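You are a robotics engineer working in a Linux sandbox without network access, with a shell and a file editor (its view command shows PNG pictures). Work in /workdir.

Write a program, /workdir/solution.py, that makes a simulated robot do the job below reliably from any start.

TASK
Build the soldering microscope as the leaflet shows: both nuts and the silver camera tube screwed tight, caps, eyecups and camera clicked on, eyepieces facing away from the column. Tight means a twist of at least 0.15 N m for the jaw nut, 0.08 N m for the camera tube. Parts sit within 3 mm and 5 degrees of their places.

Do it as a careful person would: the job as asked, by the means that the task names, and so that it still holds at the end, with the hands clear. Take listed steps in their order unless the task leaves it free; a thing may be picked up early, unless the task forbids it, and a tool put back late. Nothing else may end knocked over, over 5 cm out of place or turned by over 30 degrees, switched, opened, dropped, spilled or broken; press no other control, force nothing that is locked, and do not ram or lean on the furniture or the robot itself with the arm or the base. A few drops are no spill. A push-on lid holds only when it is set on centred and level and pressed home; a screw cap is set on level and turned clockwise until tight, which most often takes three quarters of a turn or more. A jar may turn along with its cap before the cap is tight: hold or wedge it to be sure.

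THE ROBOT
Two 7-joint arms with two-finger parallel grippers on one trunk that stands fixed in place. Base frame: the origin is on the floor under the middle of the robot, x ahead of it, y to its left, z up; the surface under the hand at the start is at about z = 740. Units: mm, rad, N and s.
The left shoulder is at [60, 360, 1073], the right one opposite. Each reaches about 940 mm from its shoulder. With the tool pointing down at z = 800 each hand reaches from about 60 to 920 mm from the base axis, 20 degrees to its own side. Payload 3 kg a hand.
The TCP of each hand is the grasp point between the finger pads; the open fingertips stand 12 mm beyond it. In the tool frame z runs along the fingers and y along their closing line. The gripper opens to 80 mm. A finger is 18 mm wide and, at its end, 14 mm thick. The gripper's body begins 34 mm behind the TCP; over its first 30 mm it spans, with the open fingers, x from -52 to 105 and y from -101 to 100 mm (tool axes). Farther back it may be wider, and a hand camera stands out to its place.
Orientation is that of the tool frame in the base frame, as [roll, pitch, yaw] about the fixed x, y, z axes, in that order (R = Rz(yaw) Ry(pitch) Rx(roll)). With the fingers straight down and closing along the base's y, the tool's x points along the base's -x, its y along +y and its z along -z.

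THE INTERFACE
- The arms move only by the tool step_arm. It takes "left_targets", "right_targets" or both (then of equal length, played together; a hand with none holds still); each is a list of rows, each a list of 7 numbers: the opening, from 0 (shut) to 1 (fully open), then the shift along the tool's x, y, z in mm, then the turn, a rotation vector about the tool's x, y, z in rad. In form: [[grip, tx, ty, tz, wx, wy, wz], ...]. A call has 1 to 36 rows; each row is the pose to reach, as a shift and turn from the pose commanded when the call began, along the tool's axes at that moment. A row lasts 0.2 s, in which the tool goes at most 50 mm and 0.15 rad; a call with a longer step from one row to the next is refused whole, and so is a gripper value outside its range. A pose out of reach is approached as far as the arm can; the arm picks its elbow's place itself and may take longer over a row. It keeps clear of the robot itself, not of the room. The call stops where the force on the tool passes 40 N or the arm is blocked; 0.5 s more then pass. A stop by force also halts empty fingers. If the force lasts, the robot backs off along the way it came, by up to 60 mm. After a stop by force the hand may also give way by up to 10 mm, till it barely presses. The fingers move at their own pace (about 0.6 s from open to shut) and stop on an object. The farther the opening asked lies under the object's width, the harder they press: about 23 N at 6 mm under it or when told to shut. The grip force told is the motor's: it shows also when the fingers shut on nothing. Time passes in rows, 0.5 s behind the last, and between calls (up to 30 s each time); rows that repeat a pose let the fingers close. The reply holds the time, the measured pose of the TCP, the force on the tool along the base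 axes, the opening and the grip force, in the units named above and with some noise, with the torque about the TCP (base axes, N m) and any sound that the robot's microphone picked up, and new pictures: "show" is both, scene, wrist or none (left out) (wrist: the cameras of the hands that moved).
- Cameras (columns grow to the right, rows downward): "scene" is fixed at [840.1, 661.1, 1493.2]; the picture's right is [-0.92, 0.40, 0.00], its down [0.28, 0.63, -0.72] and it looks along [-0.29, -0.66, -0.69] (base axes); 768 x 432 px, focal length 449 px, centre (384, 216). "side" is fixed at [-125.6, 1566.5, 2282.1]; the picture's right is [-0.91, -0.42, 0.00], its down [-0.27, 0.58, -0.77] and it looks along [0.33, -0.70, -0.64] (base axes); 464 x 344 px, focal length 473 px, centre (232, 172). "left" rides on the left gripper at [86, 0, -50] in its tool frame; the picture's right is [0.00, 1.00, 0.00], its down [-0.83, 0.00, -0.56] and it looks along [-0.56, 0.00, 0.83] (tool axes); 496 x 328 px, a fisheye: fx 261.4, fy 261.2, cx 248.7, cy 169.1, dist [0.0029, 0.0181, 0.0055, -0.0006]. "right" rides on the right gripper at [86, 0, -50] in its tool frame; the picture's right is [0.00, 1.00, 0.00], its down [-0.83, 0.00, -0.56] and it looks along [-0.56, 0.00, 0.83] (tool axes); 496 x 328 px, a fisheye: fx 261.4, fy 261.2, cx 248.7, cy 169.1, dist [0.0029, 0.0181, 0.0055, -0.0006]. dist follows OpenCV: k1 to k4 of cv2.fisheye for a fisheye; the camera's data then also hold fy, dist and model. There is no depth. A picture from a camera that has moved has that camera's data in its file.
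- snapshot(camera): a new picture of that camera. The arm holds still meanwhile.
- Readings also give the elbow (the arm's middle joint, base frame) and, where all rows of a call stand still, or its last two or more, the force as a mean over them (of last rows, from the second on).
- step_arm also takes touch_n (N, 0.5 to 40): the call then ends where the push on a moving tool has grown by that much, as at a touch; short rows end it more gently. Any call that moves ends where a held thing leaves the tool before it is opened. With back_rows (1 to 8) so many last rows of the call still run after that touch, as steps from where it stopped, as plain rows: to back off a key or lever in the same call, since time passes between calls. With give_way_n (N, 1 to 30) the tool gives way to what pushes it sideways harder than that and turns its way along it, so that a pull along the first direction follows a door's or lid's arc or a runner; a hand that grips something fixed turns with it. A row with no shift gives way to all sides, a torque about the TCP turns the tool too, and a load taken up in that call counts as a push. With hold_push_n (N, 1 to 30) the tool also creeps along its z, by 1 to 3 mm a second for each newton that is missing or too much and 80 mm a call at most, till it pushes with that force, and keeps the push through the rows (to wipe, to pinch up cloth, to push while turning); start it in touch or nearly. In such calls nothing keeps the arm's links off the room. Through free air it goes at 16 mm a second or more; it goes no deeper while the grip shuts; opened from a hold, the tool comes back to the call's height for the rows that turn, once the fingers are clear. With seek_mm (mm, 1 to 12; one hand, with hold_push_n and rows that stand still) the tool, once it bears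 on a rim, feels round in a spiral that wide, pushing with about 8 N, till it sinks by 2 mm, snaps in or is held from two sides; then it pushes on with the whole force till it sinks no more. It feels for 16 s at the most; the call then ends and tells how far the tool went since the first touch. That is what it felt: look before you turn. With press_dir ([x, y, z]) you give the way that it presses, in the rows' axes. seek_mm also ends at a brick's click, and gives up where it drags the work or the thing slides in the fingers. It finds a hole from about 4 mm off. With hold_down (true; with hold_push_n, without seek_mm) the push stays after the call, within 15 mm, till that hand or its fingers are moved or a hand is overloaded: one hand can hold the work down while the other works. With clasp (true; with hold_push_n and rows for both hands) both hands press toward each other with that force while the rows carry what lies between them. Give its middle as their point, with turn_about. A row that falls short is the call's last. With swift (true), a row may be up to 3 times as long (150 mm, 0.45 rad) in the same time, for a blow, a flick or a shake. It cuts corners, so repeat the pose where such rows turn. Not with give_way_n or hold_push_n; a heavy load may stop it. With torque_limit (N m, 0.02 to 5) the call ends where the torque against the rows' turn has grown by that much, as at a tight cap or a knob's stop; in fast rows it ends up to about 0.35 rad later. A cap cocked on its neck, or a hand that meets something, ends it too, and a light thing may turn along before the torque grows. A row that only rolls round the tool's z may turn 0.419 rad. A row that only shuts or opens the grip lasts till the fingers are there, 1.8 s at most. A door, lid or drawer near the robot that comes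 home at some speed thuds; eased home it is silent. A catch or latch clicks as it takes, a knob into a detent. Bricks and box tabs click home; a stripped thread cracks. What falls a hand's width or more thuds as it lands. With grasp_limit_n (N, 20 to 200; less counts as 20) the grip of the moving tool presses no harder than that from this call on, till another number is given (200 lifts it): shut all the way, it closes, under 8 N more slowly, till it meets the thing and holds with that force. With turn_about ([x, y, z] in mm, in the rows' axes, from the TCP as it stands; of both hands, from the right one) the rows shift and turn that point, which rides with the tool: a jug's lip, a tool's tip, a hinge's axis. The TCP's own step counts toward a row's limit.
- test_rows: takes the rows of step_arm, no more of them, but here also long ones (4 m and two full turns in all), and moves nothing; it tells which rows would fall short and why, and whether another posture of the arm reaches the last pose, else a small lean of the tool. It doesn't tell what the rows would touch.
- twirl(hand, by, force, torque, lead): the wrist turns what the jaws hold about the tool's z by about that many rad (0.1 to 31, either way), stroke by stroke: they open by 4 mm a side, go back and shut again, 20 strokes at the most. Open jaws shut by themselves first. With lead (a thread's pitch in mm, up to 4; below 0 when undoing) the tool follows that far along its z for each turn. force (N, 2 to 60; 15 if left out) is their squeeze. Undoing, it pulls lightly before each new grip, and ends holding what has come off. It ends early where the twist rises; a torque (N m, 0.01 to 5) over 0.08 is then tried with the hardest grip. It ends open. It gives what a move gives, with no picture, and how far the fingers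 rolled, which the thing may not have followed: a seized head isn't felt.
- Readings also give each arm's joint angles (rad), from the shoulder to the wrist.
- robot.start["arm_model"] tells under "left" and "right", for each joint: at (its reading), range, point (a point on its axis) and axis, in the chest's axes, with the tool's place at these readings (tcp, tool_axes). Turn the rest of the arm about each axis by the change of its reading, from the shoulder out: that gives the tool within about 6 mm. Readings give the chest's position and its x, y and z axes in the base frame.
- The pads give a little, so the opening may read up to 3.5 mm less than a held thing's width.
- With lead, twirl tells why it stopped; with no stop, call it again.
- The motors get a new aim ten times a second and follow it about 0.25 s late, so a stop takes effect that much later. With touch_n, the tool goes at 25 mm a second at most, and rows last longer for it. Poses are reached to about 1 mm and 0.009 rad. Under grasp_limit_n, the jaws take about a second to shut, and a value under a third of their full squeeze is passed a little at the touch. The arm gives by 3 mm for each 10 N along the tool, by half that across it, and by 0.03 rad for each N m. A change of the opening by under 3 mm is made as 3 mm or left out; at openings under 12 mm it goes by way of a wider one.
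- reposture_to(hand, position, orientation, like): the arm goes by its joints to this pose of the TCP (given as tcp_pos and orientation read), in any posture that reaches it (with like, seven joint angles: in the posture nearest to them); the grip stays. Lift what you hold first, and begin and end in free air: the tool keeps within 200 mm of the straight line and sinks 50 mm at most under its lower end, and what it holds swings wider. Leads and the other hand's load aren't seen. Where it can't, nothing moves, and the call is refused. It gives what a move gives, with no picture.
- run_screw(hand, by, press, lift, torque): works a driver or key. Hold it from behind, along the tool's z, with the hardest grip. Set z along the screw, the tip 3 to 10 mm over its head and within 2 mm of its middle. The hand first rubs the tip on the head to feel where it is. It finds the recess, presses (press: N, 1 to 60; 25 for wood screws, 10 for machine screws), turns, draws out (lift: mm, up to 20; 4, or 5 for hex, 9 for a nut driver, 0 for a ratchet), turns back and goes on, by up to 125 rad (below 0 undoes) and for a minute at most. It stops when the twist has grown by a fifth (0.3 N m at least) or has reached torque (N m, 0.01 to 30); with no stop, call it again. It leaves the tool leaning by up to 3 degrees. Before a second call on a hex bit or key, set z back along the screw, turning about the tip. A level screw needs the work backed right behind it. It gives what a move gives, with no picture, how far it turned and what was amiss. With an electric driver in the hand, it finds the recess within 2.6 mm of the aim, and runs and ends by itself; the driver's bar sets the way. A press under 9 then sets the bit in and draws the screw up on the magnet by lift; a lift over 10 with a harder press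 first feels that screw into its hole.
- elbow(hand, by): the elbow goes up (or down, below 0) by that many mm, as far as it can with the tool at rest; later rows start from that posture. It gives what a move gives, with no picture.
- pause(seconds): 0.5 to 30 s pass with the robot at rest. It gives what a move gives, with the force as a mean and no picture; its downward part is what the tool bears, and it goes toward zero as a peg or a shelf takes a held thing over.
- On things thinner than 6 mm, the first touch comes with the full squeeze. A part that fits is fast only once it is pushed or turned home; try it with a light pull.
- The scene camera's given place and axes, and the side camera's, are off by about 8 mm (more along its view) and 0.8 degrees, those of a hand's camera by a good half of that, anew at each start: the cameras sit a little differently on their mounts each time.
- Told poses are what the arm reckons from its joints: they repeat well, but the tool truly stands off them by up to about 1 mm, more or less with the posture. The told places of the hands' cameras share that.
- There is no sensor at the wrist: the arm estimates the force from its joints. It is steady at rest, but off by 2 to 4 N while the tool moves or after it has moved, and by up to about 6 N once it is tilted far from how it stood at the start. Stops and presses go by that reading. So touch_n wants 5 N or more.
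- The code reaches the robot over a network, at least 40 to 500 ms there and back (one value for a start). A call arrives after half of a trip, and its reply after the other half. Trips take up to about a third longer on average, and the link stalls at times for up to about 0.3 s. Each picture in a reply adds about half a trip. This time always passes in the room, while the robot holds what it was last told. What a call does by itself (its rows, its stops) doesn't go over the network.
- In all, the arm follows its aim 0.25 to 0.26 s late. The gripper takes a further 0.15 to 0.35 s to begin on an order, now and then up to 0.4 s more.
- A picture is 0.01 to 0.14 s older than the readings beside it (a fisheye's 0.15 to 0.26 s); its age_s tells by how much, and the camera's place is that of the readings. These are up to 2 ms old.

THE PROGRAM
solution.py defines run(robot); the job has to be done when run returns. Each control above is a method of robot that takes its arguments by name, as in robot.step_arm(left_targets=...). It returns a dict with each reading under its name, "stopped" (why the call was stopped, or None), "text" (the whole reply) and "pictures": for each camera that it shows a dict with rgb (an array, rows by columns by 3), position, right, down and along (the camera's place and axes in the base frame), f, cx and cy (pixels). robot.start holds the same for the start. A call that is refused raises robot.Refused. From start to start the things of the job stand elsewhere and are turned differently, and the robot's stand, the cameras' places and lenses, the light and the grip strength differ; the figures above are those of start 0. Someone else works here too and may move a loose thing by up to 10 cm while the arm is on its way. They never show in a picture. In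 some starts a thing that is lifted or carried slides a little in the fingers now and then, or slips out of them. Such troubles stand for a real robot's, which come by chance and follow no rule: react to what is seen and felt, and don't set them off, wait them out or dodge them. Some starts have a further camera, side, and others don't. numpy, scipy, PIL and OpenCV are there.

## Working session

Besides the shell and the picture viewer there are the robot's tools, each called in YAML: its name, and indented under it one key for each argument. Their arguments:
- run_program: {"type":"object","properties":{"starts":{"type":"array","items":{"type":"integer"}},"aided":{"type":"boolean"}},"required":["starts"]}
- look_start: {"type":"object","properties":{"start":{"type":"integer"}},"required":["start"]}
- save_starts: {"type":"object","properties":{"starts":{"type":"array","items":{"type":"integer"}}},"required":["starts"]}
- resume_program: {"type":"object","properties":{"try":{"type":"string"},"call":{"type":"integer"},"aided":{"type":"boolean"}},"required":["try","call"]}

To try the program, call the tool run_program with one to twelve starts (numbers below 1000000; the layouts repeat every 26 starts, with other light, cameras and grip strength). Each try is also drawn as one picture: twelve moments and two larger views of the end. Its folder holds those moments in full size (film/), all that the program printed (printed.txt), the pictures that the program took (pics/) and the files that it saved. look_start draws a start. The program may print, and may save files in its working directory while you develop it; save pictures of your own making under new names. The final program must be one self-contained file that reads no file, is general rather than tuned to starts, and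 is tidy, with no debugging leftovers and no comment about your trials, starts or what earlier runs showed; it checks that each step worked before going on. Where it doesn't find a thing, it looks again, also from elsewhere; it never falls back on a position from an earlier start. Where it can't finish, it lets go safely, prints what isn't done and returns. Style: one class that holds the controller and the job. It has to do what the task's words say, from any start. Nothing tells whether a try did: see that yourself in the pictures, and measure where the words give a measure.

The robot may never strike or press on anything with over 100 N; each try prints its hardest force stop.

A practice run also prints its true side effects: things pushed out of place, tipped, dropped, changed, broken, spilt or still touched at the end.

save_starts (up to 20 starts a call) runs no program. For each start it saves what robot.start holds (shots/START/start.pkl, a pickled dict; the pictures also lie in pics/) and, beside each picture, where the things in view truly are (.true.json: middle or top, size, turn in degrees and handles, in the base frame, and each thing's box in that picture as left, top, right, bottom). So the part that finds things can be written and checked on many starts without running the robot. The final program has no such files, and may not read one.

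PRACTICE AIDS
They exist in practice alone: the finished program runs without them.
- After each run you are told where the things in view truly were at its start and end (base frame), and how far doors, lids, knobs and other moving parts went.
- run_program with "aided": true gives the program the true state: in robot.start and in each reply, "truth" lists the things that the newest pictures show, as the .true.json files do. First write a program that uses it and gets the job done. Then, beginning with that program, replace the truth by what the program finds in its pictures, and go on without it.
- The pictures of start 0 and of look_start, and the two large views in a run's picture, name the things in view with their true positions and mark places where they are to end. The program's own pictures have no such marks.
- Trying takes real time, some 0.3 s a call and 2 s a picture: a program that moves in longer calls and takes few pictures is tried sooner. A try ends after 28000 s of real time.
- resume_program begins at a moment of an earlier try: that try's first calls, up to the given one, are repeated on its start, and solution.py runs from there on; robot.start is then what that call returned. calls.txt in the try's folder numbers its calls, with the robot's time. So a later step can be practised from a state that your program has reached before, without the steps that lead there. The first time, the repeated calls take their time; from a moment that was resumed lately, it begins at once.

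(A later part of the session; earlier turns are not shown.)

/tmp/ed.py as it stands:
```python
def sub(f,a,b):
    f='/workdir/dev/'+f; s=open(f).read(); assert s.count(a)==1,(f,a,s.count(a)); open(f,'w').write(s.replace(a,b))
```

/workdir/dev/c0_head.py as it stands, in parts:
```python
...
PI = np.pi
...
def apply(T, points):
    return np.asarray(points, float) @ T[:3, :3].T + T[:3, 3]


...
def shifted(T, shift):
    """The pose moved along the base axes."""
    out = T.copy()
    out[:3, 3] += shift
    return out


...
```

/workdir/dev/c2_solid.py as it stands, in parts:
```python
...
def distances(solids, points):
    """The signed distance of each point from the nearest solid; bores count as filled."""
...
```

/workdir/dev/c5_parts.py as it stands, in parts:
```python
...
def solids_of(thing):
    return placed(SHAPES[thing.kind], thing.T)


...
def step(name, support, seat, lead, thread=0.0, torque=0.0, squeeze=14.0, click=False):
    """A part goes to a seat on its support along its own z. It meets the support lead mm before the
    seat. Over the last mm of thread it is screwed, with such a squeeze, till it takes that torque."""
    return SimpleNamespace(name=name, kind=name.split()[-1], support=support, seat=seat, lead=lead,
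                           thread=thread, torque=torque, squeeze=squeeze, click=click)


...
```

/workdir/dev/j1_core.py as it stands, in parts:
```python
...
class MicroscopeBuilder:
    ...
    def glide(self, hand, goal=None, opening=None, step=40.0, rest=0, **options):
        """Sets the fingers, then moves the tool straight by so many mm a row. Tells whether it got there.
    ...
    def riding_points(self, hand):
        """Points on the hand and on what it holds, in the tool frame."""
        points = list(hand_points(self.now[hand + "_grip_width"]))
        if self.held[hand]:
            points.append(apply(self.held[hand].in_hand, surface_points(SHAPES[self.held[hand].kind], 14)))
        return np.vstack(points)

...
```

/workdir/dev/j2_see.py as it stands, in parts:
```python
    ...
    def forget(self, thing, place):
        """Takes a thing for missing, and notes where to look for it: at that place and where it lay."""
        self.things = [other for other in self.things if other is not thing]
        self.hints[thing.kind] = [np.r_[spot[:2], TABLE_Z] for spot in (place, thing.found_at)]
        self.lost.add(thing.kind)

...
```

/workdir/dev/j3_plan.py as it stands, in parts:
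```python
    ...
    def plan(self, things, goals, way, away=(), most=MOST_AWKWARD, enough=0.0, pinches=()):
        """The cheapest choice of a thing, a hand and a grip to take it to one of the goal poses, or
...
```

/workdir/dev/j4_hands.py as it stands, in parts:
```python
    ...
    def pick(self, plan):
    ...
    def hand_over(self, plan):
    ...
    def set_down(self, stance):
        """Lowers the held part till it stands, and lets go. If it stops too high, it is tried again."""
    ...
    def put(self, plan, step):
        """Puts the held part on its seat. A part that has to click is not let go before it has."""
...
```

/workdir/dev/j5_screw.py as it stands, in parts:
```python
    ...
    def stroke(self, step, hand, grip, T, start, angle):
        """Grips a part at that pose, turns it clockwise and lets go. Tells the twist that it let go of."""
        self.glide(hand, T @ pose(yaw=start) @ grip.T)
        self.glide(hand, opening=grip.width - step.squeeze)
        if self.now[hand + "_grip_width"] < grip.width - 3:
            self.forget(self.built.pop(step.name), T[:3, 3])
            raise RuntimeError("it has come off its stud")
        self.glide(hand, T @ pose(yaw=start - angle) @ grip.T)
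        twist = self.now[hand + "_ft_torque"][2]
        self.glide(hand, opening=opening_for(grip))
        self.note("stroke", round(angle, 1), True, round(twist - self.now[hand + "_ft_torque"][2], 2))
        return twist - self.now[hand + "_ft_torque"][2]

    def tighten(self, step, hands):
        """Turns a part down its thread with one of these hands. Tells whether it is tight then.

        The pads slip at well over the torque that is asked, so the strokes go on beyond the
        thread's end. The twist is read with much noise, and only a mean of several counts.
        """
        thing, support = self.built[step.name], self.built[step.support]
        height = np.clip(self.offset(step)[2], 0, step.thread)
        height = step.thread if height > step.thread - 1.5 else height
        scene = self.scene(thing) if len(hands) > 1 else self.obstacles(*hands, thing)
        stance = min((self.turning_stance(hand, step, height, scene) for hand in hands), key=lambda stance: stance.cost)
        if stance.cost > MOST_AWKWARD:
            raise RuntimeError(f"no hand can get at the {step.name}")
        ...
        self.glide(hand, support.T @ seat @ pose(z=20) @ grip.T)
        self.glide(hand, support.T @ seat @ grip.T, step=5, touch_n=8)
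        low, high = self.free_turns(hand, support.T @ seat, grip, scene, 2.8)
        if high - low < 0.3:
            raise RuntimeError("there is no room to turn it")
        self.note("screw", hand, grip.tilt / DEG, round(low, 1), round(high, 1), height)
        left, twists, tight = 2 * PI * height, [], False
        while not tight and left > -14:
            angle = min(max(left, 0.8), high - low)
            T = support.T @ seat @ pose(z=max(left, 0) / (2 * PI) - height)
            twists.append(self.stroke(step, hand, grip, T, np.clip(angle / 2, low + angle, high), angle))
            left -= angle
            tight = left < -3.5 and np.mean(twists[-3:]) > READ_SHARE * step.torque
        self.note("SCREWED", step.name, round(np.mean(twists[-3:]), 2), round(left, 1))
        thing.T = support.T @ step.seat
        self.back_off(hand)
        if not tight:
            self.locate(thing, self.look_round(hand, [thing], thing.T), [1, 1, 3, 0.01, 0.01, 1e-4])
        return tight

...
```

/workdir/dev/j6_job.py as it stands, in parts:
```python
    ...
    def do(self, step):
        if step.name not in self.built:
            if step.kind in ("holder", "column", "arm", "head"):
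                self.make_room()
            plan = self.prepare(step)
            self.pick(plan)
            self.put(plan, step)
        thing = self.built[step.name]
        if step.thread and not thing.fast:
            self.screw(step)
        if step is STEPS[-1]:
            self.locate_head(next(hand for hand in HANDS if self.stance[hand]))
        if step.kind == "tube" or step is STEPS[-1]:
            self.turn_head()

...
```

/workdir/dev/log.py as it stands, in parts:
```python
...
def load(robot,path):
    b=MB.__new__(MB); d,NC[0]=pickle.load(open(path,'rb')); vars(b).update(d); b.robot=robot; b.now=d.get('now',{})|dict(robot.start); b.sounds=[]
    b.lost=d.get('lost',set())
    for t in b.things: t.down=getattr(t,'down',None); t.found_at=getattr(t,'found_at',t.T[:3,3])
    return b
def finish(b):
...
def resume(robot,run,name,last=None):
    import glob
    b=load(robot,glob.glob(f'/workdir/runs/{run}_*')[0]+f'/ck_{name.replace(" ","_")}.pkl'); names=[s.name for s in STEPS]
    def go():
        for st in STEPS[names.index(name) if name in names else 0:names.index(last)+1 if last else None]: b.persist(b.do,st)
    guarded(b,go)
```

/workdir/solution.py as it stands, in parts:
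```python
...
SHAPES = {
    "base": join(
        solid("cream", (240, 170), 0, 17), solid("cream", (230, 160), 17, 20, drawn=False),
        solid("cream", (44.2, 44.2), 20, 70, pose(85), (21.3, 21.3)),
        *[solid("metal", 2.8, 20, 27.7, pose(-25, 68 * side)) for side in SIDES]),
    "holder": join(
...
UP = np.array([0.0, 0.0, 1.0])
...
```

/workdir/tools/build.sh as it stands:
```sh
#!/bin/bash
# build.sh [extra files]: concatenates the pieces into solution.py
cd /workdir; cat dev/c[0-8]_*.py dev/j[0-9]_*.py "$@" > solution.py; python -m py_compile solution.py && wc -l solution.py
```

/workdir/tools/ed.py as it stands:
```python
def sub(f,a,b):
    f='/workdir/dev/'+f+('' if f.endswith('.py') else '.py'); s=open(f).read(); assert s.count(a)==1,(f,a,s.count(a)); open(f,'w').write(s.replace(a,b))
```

```bash
cd /workdir; cat > /tmp/e.py <<'E'
exec(open('tools/ed.py').read())
sub('j4_hands','''        self.pick(plan)
        if plan.meeting:
            self.hand_over(plan)
        self.set_down(plan.put)
        plan.thing.lift = None
        if plan.thing.down or plan.thing.kind == "column":
            self.forget(plan.thing, apply(plan.put.T, SHAPES[plan.thing.kind]["T"][:, :3, 3].mean(0)))
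''','''        thing, hand = plan.thing, plan.put.hand
        self.pick(plan)
        if plan.meeting:
            self.hand_over(plan)
        self.set_down(plan.put)
        while distances(solids_of(thing), apply(self.aim[hand], self.riding_points(hand))).min() < 15:
            self.glide(hand, shifted(self.aim[hand], 25 * UP))
        thing.lift = None
        if thing.down or thing.kind == "column":
            self.forget(thing, apply(plan.put.T, SHAPES[thing.kind]["T"][:, :3, 3].mean(0)))
''')
E
python /tmp/e.py; cat dev/r6.py; for r in 042_start155 042_start149 042_start152 041_start180; do echo $r; grep "== before" runs/$r*/trace.txt | grep "first nut\|column\|tube\|camera"; grep -m3 -o " g=[0-9.]*" <(grep "w=2[0-9]" runs/$r*/trace.txt | grep -v "g=0" | head -30) | tr '\n' ' '; echo; done
```

```text
def run(robot):
    b=MB.__new__(MB); d,_=pickle.load(open('/workdir/runs/042_start158/ck_first_nut.pkl','rb')); vars(b).update(d); b.robot=robot; b.now=dict(robot.start); h='left'
    b.aim[h]=b.tool(h); b.opening[h]=33.6; T0=b.tool(h); T0=T0@pose(yaw=-0.2)
    def nut():
        r=b.call('snapshot',camera='scene'); t=[t for t in r['truth'] if t['name']=='jaw nut']; t=min(t,key=lambda t:np.linalg.norm(np.array(t['centre'])-T0[:3,3])); return t['yaw']
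    def tz(): return b.now[h+'_ft_torque'][2]
    print('start',nut())
    for op,lim,n in [(19.6,{},5),(16.6,{},3),(13,{},3),(9.6,{},4),(3,{},4),(1,{},3),(0,{},3),(0,{'grasp_limit_n':120},4)]:
        out=[]
        for k in range(n):
            b.glide(h,T0@pose(yaw=-0.4),opening=33.6); b.glide(h,opening=op,rest=2,**lim); g=b.now[h+'_finger_force'],b.now[h+'_grip_width']
            b.glide(h,T0@pose(yaw=0.3)); b.glide(h,T0@pose(yaw=0.4),rest=2); a=tz()
            b.glide(h,opening=33.6,rest=2); out.append(f'{a-tz():.2f}:{nut()}')
        print(op,lim,g,*out,b.sounds)
042_start155
== before first nut call 173 clock 439.9 cpu 103
== before column call 434 clock 1033.7 cpu 136
== before tube call 650 clock 1521.3 cpu 225
 g=42.6  g=42.2  g=43.3 
042_start149
== before first nut call 291 clock 706.9 cpu 189
== before column call 544 clock 1246.5 cpu 217
== before tube call 870 clock 1961.8 cpu 331
== before camera call 960 clock 2141.5 cpu 347
 g=23.0  g=22.7  g=22.9 
042_start152
== before first nut call 170 clock 364.5 cpu 97
== before column call 454 clock 920.0 cpu 146
== before tube call 753 clock 1539.6 cpu 294
== before camera call 868 clock 1754.2 cpu 323
 g=23.9  g=24.4  g=24.2 
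041_start180
== before first nut call 170 clock 430.9 cpu 99
== before column call 460 clock 1105.4 cpu 130
== before tube call 669 clock 1592.3 cpu 218
== before camera call 788 clock 1858.1 cpu 246
 g=37.7  g=37.7  g=37.8 
```

```bash
cd /workdir; cat > dev/r7.py <<'E'

def run(robot): resume(robot,'041_start180','tube','camera')
E
tools/build.sh dev/aid.py dev/log.py dev/r7.py; cat dev/aid.py
```

```text
2619 solution.py

# ---- practice only
import pickle,json,time,os
np.set_printoptions(precision=2,suppress=True,linewidth=170)
def truth_things(things):
    out=[]
    for t in things:
        x,y,z=t['centre']; a=t['yaw']*DEG; T=pose(x,y,740,a); n=t['name']
        m={'microscope base':[('base',pose(yaw=PI/2))],'board holder':[('holder',pose())],'phone circuit board':[('board',pose(z=12)),('tray',pose())],
           'holder jaw':[('jaw',pose(4.4,yaw=PI))],'square column':[('column',pose(z=5)),('block',pose())],'height sleeve':[('sleeve',pose())],
           'focus arm':[('arm',pose(yaw=PI/2)@pose(61.5))],'ring light':[('ring',pose())],'objective lens':[('lens',pose())],
           'microscope head':[('head',pose(yaw=PI/2)@pose(11.3,0,4)),('stand',pose(yaw=PI/2)@pose(11.3))],'eyepiece':[('eyepiece',pose())],'jaw nut':[('nut',pose())],'column cap':[('cap',pose())]}.get(n,[])
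        out+=[SimpleNamespace(kind=k,T=T@o) for k,o in m]
    return out
```

resume_program:
  try: "041_start180"
  call: 669

```text
start 180: the program crashed; ended at 1593 s after 0 calls; force stops 0; side effects: none; picture: runs/046_start180/film.png
truly, at the start (base frame, mm): microscope base middle [716.0, 47.0, 775.0], turned 87.0 degrees; board holder middle [625.0, 240.0, 758.0], turned -71.0 degrees; phone circuit board middle [495.0, 186.0, 754.0], turned -110.0 degrees; holder jaw middle [480.0, 272.0, 745.0], turned -75.0 degrees; holder jaw middle [497.0, 408.0, 745.0], turned 17.0 degrees; square column middle [748.0, 221.0, 845.0], turned -91.0 degrees; height sleeve middle [835.0, 179.0, 775.0], turned 48.0 degrees; focus arm middle [864.0, 379.0, 769.0], turned 148.0 degrees; ring light middle [820.0, -252.0, 758.0], turned 96.0 degrees; objective lens middle [593.0, -224.0, 754.0], turned -128.0 degrees; microscope head middle [709.0, -116.0, 806.0], turned -86.0 degrees; eyepiece middle [577.0, -125.0, 763.0], turned -61.0 degrees; eyepiece middle [496.0, 88.0, 763.0], turned 47.0 degrees; jaw nut middle [607.0, -73.0, 747.0], turned -150.0 degrees; jaw nut middle [515.0, -152.0, 747.0], turned 97.0 degrees; column cap middle [528.0, -3.0, 748.0], turned -73.0 degrees
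truly, at the end (base frame, mm): microscope base middle [716.0, 47.0, 775.0], turned 88.0 degrees; board holder middle [741.0, 46.0, 778.0], turned 87.0 degrees; phone circuit board middle [741.0, 47.0, 780.0], turned -93.0 degrees; holder jaw middle [743.0, 90.0, 785.0], turned 87.0 degrees; holder jaw middle [739.0, 4.0, 785.0], turned -93.0 degrees; square column middle [632.0, 50.0, 860.0], turned -92.0 degrees; height sleeve middle [631.0, 50.0, 845.0], turned -104.0 degrees; focus arm middle [695.0, 48.0, 908.0], turned 88.0 degrees; ring light middle [742.0, 46.0, 886.0], turned 79.0 degrees; objective lens middle [742.0, 46.0, 901.0], turned -145.0 degrees; microscope head middle [754.0, 45.0, 956.0], turned 87.0 degrees; eyepiece middle [577.0, -125.0, 763.0], turned -61.0 degrees; eyepiece middle [496.0, 88.0, 763.0], turned 47.0 degrees; jaw nut middle [739.0, -1.0, 797.0], turned -156.0 degrees; jaw nut middle [743.0, 93.0, 797.0], turned 65.0 degrees; column cap middle [633.0, 50.0, 956.0], turned -3.0 degrees
Traceback (most recent call last):
  File "solution.py", line 2619, in run
    def run(robot): resume(robot,'041_start180','tube','camera')
                    ~~~~~~^^^^^^^^^^^^^^^^^^^^^^^^^^^^^^^^^^^^^^
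  File "solution.py", line 2614, in resume
    b=load(robot,glob.glob(f'/workdir/runs/{run}_*')[0]+f'/ck_{name.replace(" ","_")}.pkl'); names=[s.name for s in STEPS]
                 ~~~~~~~~~~~~~~~~~~~~~~~~~~~~~~~~~~~^^^
IndexError: list index out of range
```

```bash
cd /workdir; sed -i "s#glob.glob(f'/workdir/runs/{run}_\*')\[0\]#f'/workdir/runs/{run}'#" dev/log.py; grep -n "b=load" dev/log.py | cut -c1-120; tools/build.sh dev/aid.py dev/log.py dev/r7.py
```

```text
81:    b=load(robot,f'/workdir/runs/{run}'+f'/ck_{name.replace(" ","_")}.pkl'); names=[s.name for s in STEPS]
2619 solution.py
```

resume_program:
  try: "041_start180"
  call: 669

```text
start 180: the program ran to its end; ended at 1593 s after 0 calls; force stops 0; side effects: none; picture: runs/047_start180/film.png
truly, at the start (base frame, mm): microscope base middle [716.0, 47.0, 775.0], turned 87.0 degrees; board holder middle [625.0, 240.0, 758.0], turned -71.0 degrees; phone circuit board middle [495.0, 186.0, 754.0], turned -110.0 degrees; holder jaw middle [480.0, 272.0, 745.0], turned -75.0 degrees; holder jaw middle [497.0, 408.0, 745.0], turned 17.0 degrees; square column middle [748.0, 221.0, 845.0], turned -91.0 degrees; height sleeve middle [835.0, 179.0, 775.0], turned 48.0 degrees; focus arm middle [864.0, 379.0, 769.0], turned 148.0 degrees; ring light middle [820.0, -252.0, 758.0], turned 96.0 degrees; objective lens middle [593.0, -224.0, 754.0], turned -128.0 degrees; microscope head middle [709.0, -116.0, 806.0], turned -86.0 degrees; eyepiece middle [577.0, -125.0, 763.0], turned -61.0 degrees; eyepiece middle [496.0, 88.0, 763.0], turned 47.0 degrees; jaw nut middle [607.0, -73.0, 747.0], turned -150.0 degrees; jaw nut middle [515.0, -152.0, 747.0], turned 97.0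 degrees; column cap middle [528.0, -3.0, 748.0], turned -73.0 degrees
truly, at the end (base frame, mm): microscope base middle [716.0, 47.0, 775.0], turned 88.0 degrees; board holder middle [741.0, 46.0, 778.0], turned 87.0 degrees; phone circuit board middle [741.0, 47.0, 780.0], turned -93.0 degrees; holder jaw middle [743.0, 90.0, 785.0], turned 87.0 degrees; holder jaw middle [739.0, 4.0, 785.0], turned -93.0 degrees; square column middle [632.0, 50.0, 860.0], turned -92.0 degrees; height sleeve middle [631.0, 50.0, 845.0], turned -104.0 degrees; focus arm middle [695.0, 48.0, 908.0], turned 88.0 degrees; ring light middle [742.0, 46.0, 886.0], turned 79.0 degrees; objective lens middle [742.0, 46.0, 901.0], turned -145.0 degrees; microscope head middle [754.0, 45.0, 956.0], turned 87.0 degrees; eyepiece middle [577.0, -125.0, 763.0], turned -61.0 degrees; eyepiece middle [496.0, 88.0, 763.0], turned 47.0 degrees; jaw nut middle [739.0, -1.0, 797.0], turned -156.0 degrees; jaw nut middle [743.0, 93.0, 797.0], turned 65.0 degrees; column cap middle [633.0, 50.0, 956.0], turned -3.0 degrees
Traceback (most recent call last):
  File "solution.py", line 2607, in guarded
    try: f()
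         ~^^
  File "solution.py", line 2616, in go
    for st in STEPS[names.index(name) if name in names else 0:names.index(last)+1 if last else None]: b.persist(b.do,st)
                                                                                                      ~~~~~~~~~^^^^^^^^^
  File "solution.py", line 2573, in new
    r=old(self,*a,**k)
  File "solution.py", line 2439, in persist
    self.recover()
    ~~~~~~~~~~~~^^
  File "solution.py", line 2429, in recover
    if not self.held[hand] and self.opening[hand] < opening_for(stance.grip):
                                                    ~~~~~~~~~~~^^^^^^^^^^^^^
  File "solution.py", line 1202, in opening_for
    return min(grip.width + 2 * grip.play, FULLY_OPEN)
                                ^^^^^^^^^
AttributeError: 'types.SimpleNamespace' object has no attribute 'play'

calls 669 clock 1592.3 cpu 1
```

```bash
cd /workdir; python - <<'E'
s=open('dev/log.py').read()
s=s.replace("    b.lost=d.get('lost',set())\n","    b.lost=d.get('lost',set())\n    for st in filter(None,b.stance.values()): st.grip.play=getattr(st.grip,'play',5.0)\n")
open('dev/log.py','w').write(s)
E
tools/build.sh dev/aid.py dev/log.py dev/r7.py
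```

```text
2620 solution.py
```

resume_program:
  try: "041_start180"
  call: 669

```text
start 180: the program ran to its end; ended at 2061 s after 196 calls; force stops 0; side effects: none; picture: runs/048_start180/film.png
truly, at the start (base frame, mm): microscope base middle [716.0, 47.0, 775.0], turned 87.0 degrees; board holder middle [625.0, 240.0, 758.0], turned -71.0 degrees; phone circuit board middle [495.0, 186.0, 754.0], turned -110.0 degrees; holder jaw middle [480.0, 272.0, 745.0], turned -75.0 degrees; holder jaw middle [497.0, 408.0, 745.0], turned 17.0 degrees; square column middle [748.0, 221.0, 845.0], turned -91.0 degrees; height sleeve middle [835.0, 179.0, 775.0], turned 48.0 degrees; focus arm middle [864.0, 379.0, 769.0], turned 148.0 degrees; ring light middle [820.0, -252.0, 758.0], turned 96.0 degrees; objective lens middle [593.0, -224.0, 754.0], turned -128.0 degrees; microscope head middle [709.0, -116.0, 806.0], turned -86.0 degrees; eyepiece middle [577.0, -125.0, 763.0], turned -61.0 degrees; eyepiece middle [496.0, 88.0, 763.0], turned 47.0 degrees; jaw nut middle [607.0, -73.0, 747.0], turned -150.0 degrees; jaw nut middle [515.0, -152.0, 747.0], turned 97.0 degrees; column cap middle [528.0, -3.0, 748.0], turned -73.0 degrees
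truly, at the end (base frame, mm): microscope base middle [716.0, 47.0, 775.0], turned 88.0 degrees; board holder middle [741.0, 46.0, 778.0], turned 87.0 degrees; phone circuit board middle [741.0, 47.0, 780.0], turned -93.0 degrees; holder jaw middle [743.0, 90.0, 785.0], turned 87.0 degrees; holder jaw middle [739.0, 4.0, 785.0], turned -93.0 degrees; square column middle [632.0, 50.0, 860.0], turned -92.0 degrees; height sleeve middle [631.0, 51.0, 845.0], turned -105.0 degrees; focus arm middle [695.0, 48.0, 908.0], turned 88.0 degrees; ring light middle [743.0, 46.0, 886.0], turned 78.0 degrees; objective lens middle [743.0, 46.0, 901.0], turned -147.0 degrees; microscope head middle [755.0, 46.0, 956.0], turned 88.0 degrees; eyepiece middle [577.0, -125.0, 763.0], turned -61.0 degrees; eyepiece middle [496.0, 88.0, 763.0], turned 47.0 degrees; jaw nut middle [739.0, -1.0, 797.0], turned -156.0 degrees; jaw nut middle [743.0, 93.0, 797.0], turned 65.0 degrees; column cap middle [633.0, 50.0, 956.0], turned -3.0 degrees
#786 SCREWED tube 0.19 -4.0
calls 865 clock 2060.9 cpu 112
```

```bash
cd /workdir; f=runs/048_start180/trace.txt; N=$(grep -n "hold head" $f | cut -d: -f1); grep "^\*" $f | cut -c1-150; sed -n "$N,\$p" $f | grep "^  #" | head -62 | cut -c1-130
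```

```text
* pick tube [527.57 -60.44 753.54] left -60 [-3.5  0.  21. ] 0.0 1.0 1.2
* inserted True [-0.03  0.43  3.56 -0.16 -0.12 -0.09] []
* off tube [-0.5  -0.07  0.15  0.19  0.02  0.  ]
* head error -39.9
* head error 0.2
* hold head right 29.6 70 1.6
* screw left 0.0 -1.4 1.4 3.0
* stroke 2.8 True 0.0
* stroke 2.8 True -0.02
* stroke 2.8 True -0.01
* stroke 2.8 True -0.01
* stroke 2.8 True -0.01
* stroke 2.8 True -0.01
* stroke 2.0 True 0.08
* stroke 0.8 True 0.28
* stroke 0.8 True 0.26
* stroke 0.8 True 0.24
* stroke 0.8 True 0.29
* stroke 0.8 True 0.03
* SCREWED tube 0.19 -4.0
* head error 43.8
* head error 4.0
* head error -0.2
* pick camera [ 824.47 -330.67  739.86] right 15 [ 0.  0. 27.] 0.0 0.1 0.1
* inserted True [-0.69  0.29 -0.17 -0.    0.56 -0.18] ['heard: snap']
  #724 repos r [] p=[ 775.5  -23.2 1169.7] F=[-1.8 -2.  -0.4] Tz=0.03 w=39.7 g=0.0 t=1746.2 
  #725 repos r [] p=[ 762.8  -21.8 1071.3] F=[-1.3 -3.2 -1.5] Tz=0.02 w=39.7 g=0.0 t=1750.0 
  #726 repos r [] p=[ 774.7  -62.3 1169.9] F=[-0.2 -3.4 -2.1] Tz=-0.01 w=39.7 g=0.0 t=1753.8 
  #727 repos r [] p=[774.4 -62.9 991.7] F=[ 0.5 -4.7 -2. ] Tz=0.08 w=39.7 g=0.2 t=1755.5 
  #728 step_ r ['show'] p=[774.3 -62.9 991.2] F=[-0.5 -4.2 -1.3] Tz=-0.07 w=39.7 g=0.0 t=1757.0 
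  #729 step_ r [] p=[768.1 -42.2 994.5] F=[ 0.8 -4.3 -1.9] Tz=0.18 w=39.7 g=0.0 t=1759.2 
  #730 step_ r ['touch_n'] p=[ 755.7   -5.9 1002.5] F=[ 0.8 -4.4 -1.8] Tz=0.15 w=39.7 g=0.1 t=1761.8 
  #731 step_ r [] p=[ 755.7   -5.9 1002.6] F=[ 0.3 -4.  -1.3] Tz=0.14 w=29.8 g=38.5 t=1763.4 
  #732 repos l [] p=[ 731.6   58.8 1074.7] F=[ 0.6  1.1 -0.5] Tz=0.05 w=36.8 g=0.0 t=1770.2 
  #733 step_ l ['show'] p=[ 731.6   59.1 1074.6] F=[ 0.6  1.2 -0.6] Tz=0.05 w=36.8 g=0.1 t=1771.7 
  #734 step_ l ['show'] p=[ 717.    -1.8 1074.8] F=[ 0.6  0.6 -1. ] Tz=0.13 w=36.8 g=0.0 t=1774.2 
  #735 step_ l ['show'] p=[ 769.    99.7 1073.8] F=[ 1.  -0.1 -0.2] Tz=0.0 w=36.8 g=0.0 t=1776.3 
  #736 step_ l [] p=[ 730.8   59.  1074.5] F=[ 1.3 -0.1 -1.1] Tz=0.16 w=36.8 g=0.1 t=1777.8 
  #737 step_ l [] p=[ 731.5   59.4 1040.8] F=[-0.1  0.3 -0.6] Tz=0.0 w=36.8 g=0.1 t=1780.8 
  #738 step_ l ['touch_n'] p=[ 731.5   59.3 1019.8] F=[-0.4  0.3  0.1] Tz=0.18 w=36.8 g=0.1 t=1782.7 
  #739 step_ l [] p=[ 731.1   59.8 1020.1] F=[ 1.1 -0.6 -0.6] Tz=0.06 w=36.8 g=0.0 t=1785.0 
  #740 step_ l [] p=[ 731.3   59.2 1020.1] F=[ 1.6 -1.1 -0.4] Tz=0.07 w=26.2 g=19.0 t=1786.5 
  #741 step_ l [] p=[ 731.5   59.2 1019.7] F=[-0.4  0.7 -0.9] Tz=0.12 w=26.2 g=19.0 t=1788.8 
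  #742 step_ l [] p=[ 731.7   59.2 1019.8] F=[-0.3  0.8 -1. ] Tz=0.12 w=37.1 g=0.1 t=1790.5 
  #743 step_ l [] p=[ 731.1   58.9 1019.9] F=[ 0.1  1.7 -2.2] Tz=0.06 w=37.1 g=0.1 t=1796.2 
  #744 step_ l [] p=[ 731.3   59.  1019.6] F=[ 0.6  1.6 -2.3] Tz=0.07 w=26.2 g=23.0 t=1798.0 
  #745 step_ l [] p=[ 731.6   59.4 1019.3] F=[ 2.  -0.7 -2. ] Tz=0.06 w=26.2 g=22.4 t=1800.4 
  #746 step_ l [] p=[ 731.7   59.4 1019.8] F=[ 0.7 -0.1 -2.1] Tz=0.08 w=37.1 g=0.0 t=1802.1 
  #747 step_ l [] p=[ 731.2   59.4 1019.7] F=[ 0.6 -1.1 -1.3] Tz=0.13 w=37.1 g=0.0 t=1807.9 
  #748 step_ l [] p=[ 731.5   59.3 1019.9] F=[ 1.2 -1.5 -1.3] Tz=0.11 w=26.2 g=22.4 t=1809.6 
  #749 step_ l [] p=[ 731.6   59.2 1019.4] F=[ 1.2 -0.8 -0.3] Tz=0.06 w=26.2 g=22.1 t=1811.9 
  #750 step_ l [] p=[ 731.5   59.3 1019.5] F=[ 0.6 -0.2 -0.1] Tz=0.07 w=36.2 g=0.1 t=1813.6 
  #751 step_ l [] p=[ 730.9   59.1 1019.2] F=[ 0.3  1.1 -1.3] Tz=0.1 w=36.2 g=0.1 t=1819.3 
  #752 step_ l [] p=[ 731.    59.  1019.2] F=[ 0.7  0.6 -1.3] Tz=0.09 w=26.2 g=21.9 t=1821.0 
  #753 step_ l [] p=[ 731.6   59.6 1018.8] F=[ 2.   1.4 -0.8] Tz=0.08 w=26.2 g=22.3 t=1823.3 
  #754 step_ l [] p=[ 731.6   59.5 1018.9] F=[ 0.6  1.  -1.1] Tz=0.09 w=36.5 g=0.0 t=1825.1 
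  #755 step_ l [] p=[ 731.1   59.1 1018.3] F=[-0.4  1.2 -1.4] Tz=0.04 w=36.5 g=0.1 t=1830.8 
  #756 step_ l [] p=[ 731.4   59.2 1018.5] F=[ 0.3  1.1 -2. ] Tz=0.02 w=26.2 g=22.6 t=1832.5 
  #757 step_ l [] p=[ 731.6   59.  1018.1] F=[ 0.9  0.2 -1.1] Tz=0.08 w=26.2 g=22.5 t=1834.8 
  #758 step_ l [] p=[ 731.4   59.1 1018.2] F=[ 0.5  0.3 -0.9] Tz=0.09 w=36.5 g=0.0 t=1836.5 
  #759 step_ l [] p=[ 731.2   59.1 1018.4] F=[ 0.6 -0.1 -1.4] Tz=0.06 w=36.5 g=0.0 t=1842.2 
  #760 step_ l [] p=[ 731.4   59.1 1018.2] F=[ 1.3 -0.2 -1.7] Tz=0.06 w=26.2 g=22.0 t=1844.0 
  #761 step_ l [] p=[ 731.7   59.  1017.8] F=[ 0.2  0.3 -1.6] Tz=0.1 w=26.2 g=21.7 t=1846.3 
  #762 step_ l [] p=[ 731.5   58.9 1017.9] F=[ 0.2 -0.2 -1.9] Tz=0.11 w=36.5 g=0.0 t=1848.2 
  #763 step_ l [] p=[ 731.1   59.2 1017.6] F=[ 0.1  0.7 -0.1] Tz=0.11 w=36.5 g=0.0 t=1853.4 
  #764 step_ l [] p=[ 731.1   59.1 1017.9] F=[ 0.5  0.  -0.5] Tz=0.09 w=26.2 g=22.5 t=1855.2 
  #765 step_ l [] p=[ 731.7   59.8 1017.6] F=[ 0.  -0.3 -1.4] Tz=0.15 w=26.2 g=22.3 t=1857.1 
  #766 step_ l [] p=[ 731.6   59.7 1017.7] F=[-0.8 -0.4 -1.4] Tz=0.07 w=37.1 g=0.1 t=1858.8 
  #767 step_ l [] p=[ 731.3   59.8 1017.3] F=[ 0.5  0.1 -0.5] Tz=0.06 w=37.1 g=0.1 t=1862.1 
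  #768 step_ l [] p=[ 731.2   59.6 1017.4] F=[ 0.6  0.  -0.7] Tz=0.09 w=26.2 g=22.8 t=1863.9 
  #769 step_ l [] p=[ 732.1   62.6 1018.3] F=[1.4 5.8 0.9] Tz=0.46 w=26.2 g=22.3 t=1865.2 
  #770 step_ l [] p=[ 731.    59.5 1017.2] F=[ 0.2  0.8 -0.9] Tz=0.18 w=36.5 g=0.0 t=1866.9 
  #771 step_ l [] p=[ 731.2   59.3 1017.5] F=[ 0.2 -0.6 -1.4] Tz=0.12 w=36.5 g=0.0 t=1868.2 
  #772 step_ l [] p=[ 731.3   59.8 1017.5] F=[ 1.2  1.3 -1. ] Tz=0.14 w=26.2 g=21.8 t=1869.9 
  #773 step_ l [] p=[ 732.5   62.6 1018.1] F=[ 3.6  5.8 -0.8] Tz=0.28 w=26.2 g=22.2 t=1871.2 
  #774 step_ l [] p=[ 730.9   59.3 1017.5] F=[ 0.6  0.  -1.8] Tz=0.02 w=36.5 g=0.1 t=1872.8 
  #775 step_ l [] p=[ 731.2   59.6 1017.7] F=[ 0.4  0.7 -1.5] Tz=0.06 w=36.5 g=0.0 t=1874.2 
  #776 step_ l [] p=[ 731.4   60.2 1017.6] F=[ 1.1  2.7 -1.6] Tz=0.06 w=26.2 g=22.4 t=1875.9 
  #777 step_ l [] p=[ 733.1   62.7 1018. ] F=[4.1 5.  0.5] Tz=0.39 w=26.2 g=21.9 t=1877.3 
  #778 step_ l [] p=[ 730.9   59.5 1017.7] F=[ 0.   2.3 -1.6] Tz=0.15 w=36.5 g=0.0 t=1879.0 
  #779 step_ l [] p=[ 731.5   60.3 1017.6] F=[ 0.4 -0.6 -1.3] Tz=0.02 w=36.5 g=0.0 t=1880.3 
  #780 step_ l [] p=[ 731.4   60.3 1017.6] F=[ 1.3  2.2 -0.2] Tz=0.07 w=26.2 g=22.2 t=1882.0 
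  #781 step_ l [] p=[ 732.4   64.1 1018.5] F=[ 3.7  7.7 -0.7] Tz=0.43 w=26.2 g=21.6 t=1883.5 
  #782 step_ l [] p=[ 731.    59.5 1017.4] F=[ 1.   1.5 -1. ] Tz=0.14 w=37.1 g=0.0 t=1885.2 
  #783 step_ l [] p=[ 731.    59.5 1017.2] F=[ 0.9 -1.  -1.9] Tz=0.1 w=37.1 g=0.0 t=1886.6 
  #784 step_ l [] p=[ 731.2   60.7 1017.5] F=[ 0.1  1.9 -1.5] Tz=0.04 w=26.2 g=22.2 t=1888.3 
  #785 step_ l [] p=[ 733.    66.  1019.1] F=[ 0.6 11.7  3.3] Tz=0.22 w=24.6 g=16.2 t=1889.7 
```

View /workdir/runs/048_start180/film.png

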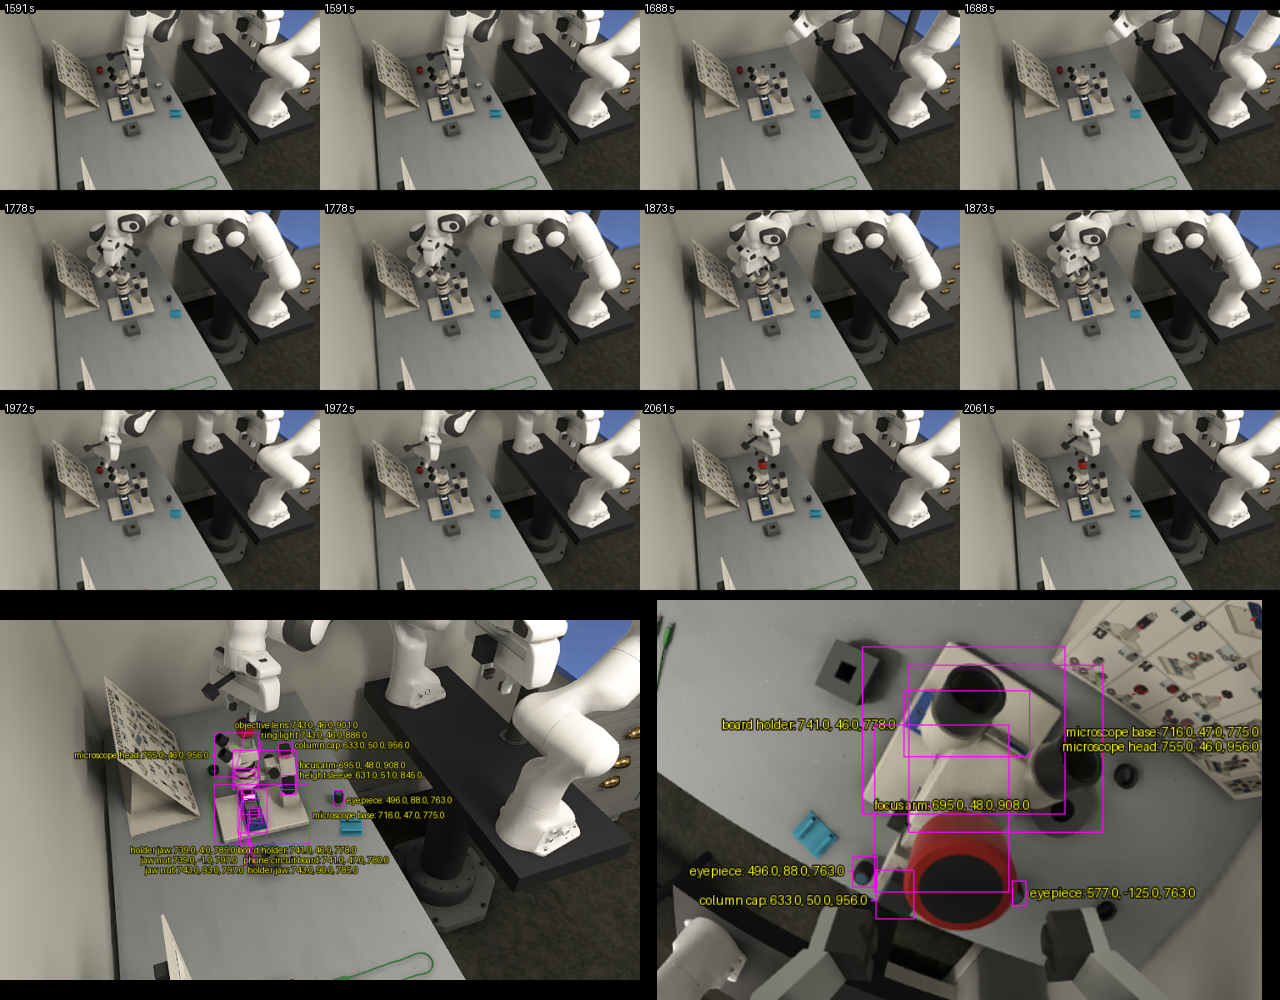

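```bash
cd /workdir; grep -ho "SCREWED tube [0-9.]* [-0-9.]*" runs/03[3-9]_*/brief.txt runs/04[0-2]_*/brief.txt | awk '{print $4}' | sort -n | tr '\n' ' '; echo; cat tools/tube.py; for r in runs/04[01]_*; do grep -A16 "screw .* 3.0$" $r/trace.txt >/dev/null; grep "^\* \(stroke\|screw\)" $r/trace.txt | awk '/screw/{s=""; if($NF<3.5) t=1; else t=0} t{printf "%s ", ($2=="screw"? "h"$NF : $3 substr($4,1,1) $5)}'; echo; done
```

```text
-2.1 -2.1 -2.1 -1.7 -1.7 -1.7 -1.7 -1.7 -1.7 -1.7 -1.7 -1.3 -1.3 -1.3 -1.3 -1.3 -1.3 -1.3 -1.3 -1.3 -1.3 -0.9 -0.9 -0.9 -0.9 -0.9 -0.9 -0.9 -0.9 -0.9 -0.9 -0.9 -0.9 -0.5 -0.5 -0.5 -0.5 -0.5 -0.5 -0.5 -0.5 -0.5 -0.1 -0.1 0.3 0.3 0.3 0.3 
import glob,re,sys,numpy as np
for r in sorted(sum((glob.glob(f'/workdir/runs/{p}_*') for p in sys.argv[1:]),[])):
    L=open(r+'/trace.txt').read()
    if '== before tube' not in L: continue
    L=L.split('== before tube')[1].split('== before')[0].split('\n'); rows=[]; out=[]; left=None
    for l in L:
        m=re.search(r'p=\[([^\]]*)\] F=\[([^\]]*)\] Tz=(\S+)',l)
        if m: rows.append((np.array(m.group(1).split(),float),np.array(m.group(2).split(),float),float(m.group(3))))
        if l.startswith('* screw '): left=2*np.pi*float(l.split()[-1]); out.append(' '.join(l.split()[2:6])+':')
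        if l.startswith('* stroke'):
            a=float(l.split()[2]); left-=a
            if left<1.4: out.append(f"{'.' if 'True' in l else 'S'}{rows[-2][1][1]-rows[-3][1][1]:.0f}/{rows[-2][0][1]-rows[-3][0][1]:.1f}")
        if l.startswith('* SCREWED'): out.append('left '+l.split()[-1])
        if l.startswith('* head error'): out.append('e'+l.split()[-1])
    print(r[-12:],' '.join(out))
h3.0 2.8T-0.02 2.8T-0.05 2.8T-0.04 2.8T0.04 2.8T-0.02 2.8T-0.06 0.5T-0.01 0.4F0.02 0.4T0.01 0.4T0.0 0.4F0.08 0.4T-0.05 0.4F0.01 0.4F0.05 0.4T0.1 
h3.0 2.8T-0.17 2.8T0.23 2.8T0.11 2.8T-0.08 2.8T0.07 2.8T-0.04 0.5T-0.1 0.4T0.0 0.4T-0.01 0.4F0.02 0.4F-0.01 0.4T0.1 
h3.0 2.8T-0.09 2.8T-0.11 2.8T0.21 2.8T-0.02 2.8T-0.06 2.8T-0.02 0.5T0.0 0.4T-0.07 0.4T0.02 0.4T0.0 0.4F0.07 0.4F0.02 0.4T0.0 
h3.0 2.8T-0.02 2.8T0.03 2.8T0.0 2.8T0.01 2.8T-0.02 2.8T-0.03 0.5T-0.02 0.4T0.02 0.4T0.01 0.4T-0.01 0.4T0.06 0.4F0.04 0.4F0.07 0.4T0.08 
h3.0 2.8T0.18 2.8T0.04 2.8T-0.17 2.8T0.04 2.8T0.01 2.8T0.07 0.5T-0.08 0.4F-0.01 0.4T-0.09 0.4T-0.01 0.4F-0.01 0.4F0.0 0.4T0.17 
h3.0 2.8T-0.03 2.8T0.0 2.8T-0.03 2.8T-0.11 2.8T0.03 2.8T-0.02 0.5T0.01 0.4T-0.02 0.4F0.02 0.4T0.0 0.4F-0.01 0.4F0.01 0.4T-0.03 
h3.0 2.8T0.01 2.8T-0.03 2.8T-0.17 2.8T0.02 2.8T-0.19 2.8T0.04 0.5T0.0 0.4F-0.02 0.4F0.0 0.4T0.01 
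h3.0 2.8T-0.05 2.8T-0.09 2.8T0.06 2.8T0.01 2.8T0.09 2.8T-0.12 0.5T-0.01 0.4F-0.02 0.4T-0.02 0.4T-0.05 0.4T0.05 0.4T0.05 0.4F0.07 0.4F-0.05 0.4T0.15 
h3.0 2.8T0.05 2.8T0.02 2.8T0.08 2.8T0.06 2.8T0.0 2.8T-0.03 0.5T-0.02 0.4T-0.01 0.4T-0.01 0.4F0.0 0.4T0.02 0.4F0.02 0.4F0.0 0.4T0.12 
h3.0 2.8T0.05 2.8T0.0 2.8T-0.03 2.8T0.04 2.8T-0.01 2.8T-0.03 0.5T0.02 0.4F-0.02 0.4T0.02 0.4F0.0 0.4T0.03 0.4T0.01 0.4F0.03 0.4F0.07 0.4T0.2 
h3.0 2.8T0.0 2.8T-0.04 2.8T-0.06 2.8T0.01 2.8T0.04 2.8T0.16 0.5T0.04 0.4T-0.02 0.4F0.0 0.4T-0.05 0.4T0.03 0.4F0.02 0.4F0.08 0.4T0.22 
h3.0 2.8T0.02 2.8T0.03 2.8T0.0 2.8T0.06 2.8T-0.02 2.8T-0.02 0.5T-0.01 0.4T0.01 0.4T-0.01 0.4F-0.01 0.4F0.04 0.4T0.06 
h3.0 2.8T0.01 2.8T-0.01 2.8T0.03 2.8T-0.03 2.8T0.05 2.8T0.03 0.5T-0.01 0.4T0.0 0.4T0.01 0.4T-0.03 0.4F0.02 0.4F0.03 0.4T0.1 
h3.0 2.8T0.02 2.8T0.09 2.8T0.0 2.8T-0.05 2.8T0.06 2.8T0.18 0.5T0.0 0.4T0.0 0.4T0.15 0.4F0.0 0.4F0.03 0.4T0.18 
h3.0 2.8T0.07 2.8T-0.03 2.8T-0.06 2.8T0.04 2.8T0.02 2.8T-0.01 0.5T0.0 0.4T0.01 0.4F0.0 0.4T0.05 0.4T0.05 0.4F0.07 0.4F0.01 0.4T0.07 
h3.0 2.8T-0.03 2.8T-0.04 2.8T0.03 2.8T-0.02 2.8T-0.03 2.8T0.01 0.5T-0.01 0.4T-0.02 0.4T-0.01 0.4F0.01 0.4F-0.03 0.4T0.06 

h3.0 2.8T0.04 2.8T0.0 2.8T-0.08 2.8T0.06 2.8T0.0 2.8T-0.09 0.5T-0.05 0.4T0.0 0.4F-0.02 0.4T-0.01 0.4T0.0 0.4F0.1 0.4F0.02 0.4T0.15 
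h3.0 2.8T0.01 2.8T-0.05 2.8T0.03 2.8T-0.01 2.8T-0.03 2.8T-0.01 0.5T-0.01 0.4T-0.02 0.4T-0.01 0.4T0.05 0.4F0.01 0.4F0.02 0.4T0.15 
h3.0 2.8T0.05 2.8T0.01 2.8T-0.06 2.8T0.01 2.8T-0.04 2.8T-0.04 0.5T-0.02 0.4F0.01 0.4T-0.01 0.4T0.05 0.4F0.0 0.4F0.06 0.4T0.12 
h3.0 2.8T0.09 2.8T-0.01 2.8T0.14 2.8T-0.03 2.8T-0.04 2.8T-0.02 0.5T0.02 0.4T0.01 0.4F0.0 0.4T-0.02 0.4F0.01 0.4T0.01 0.4F0.01 0.4F-0.01 0.4T0.18 
h3.0 2.8T-0.03 2.8T0.03 2.8T0.06 2.8T0.16 2.8T0.0 2.8T0.05 0.5T-0.05 0.4T-0.02 0.4T-0.02 0.4F-0.02 0.4F-0.01 0.4T0.09 

h3.0 2.8T-0.01 2.8T0.02 2.8T0.0 2.8T0.01 2.8T-0.01 2.8T0.04 0.5T-0.02 0.4T-0.04 0.4T-0.01 0.4T0.01 0.4F0.0 0.4F0.0 0.4T0.06 
```

```bash
cd /workdir; cat > /tmp/e.py <<'E'
exec(open('tools/ed.py').read())
sub('j5_screw','angle = min(max(left, 0.8), high - low)','angle = min(max(left, 0.65), high - low)')
sub('j5_screw','tight = left < -3.5 and','tight = left < -0.1 * 2 * PI * step.thread and')
sub('j5_screw','''so the strokes go on beyond the
        thread's end. The twist''','''so the strokes go on a tenth beyond
        the thread's end. The twist''')
sub('j5_screw','round(angle, 1), True, round(twist','round(angle, 1), round(twist')
E
python /tmp/e.py; mkdir -p bak/src_049; cp dev/[cj][0-9]_*.py bak/src_049/; tools/build.sh dev/aid.py dev/log.py
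```

```text
2618 solution.py
```

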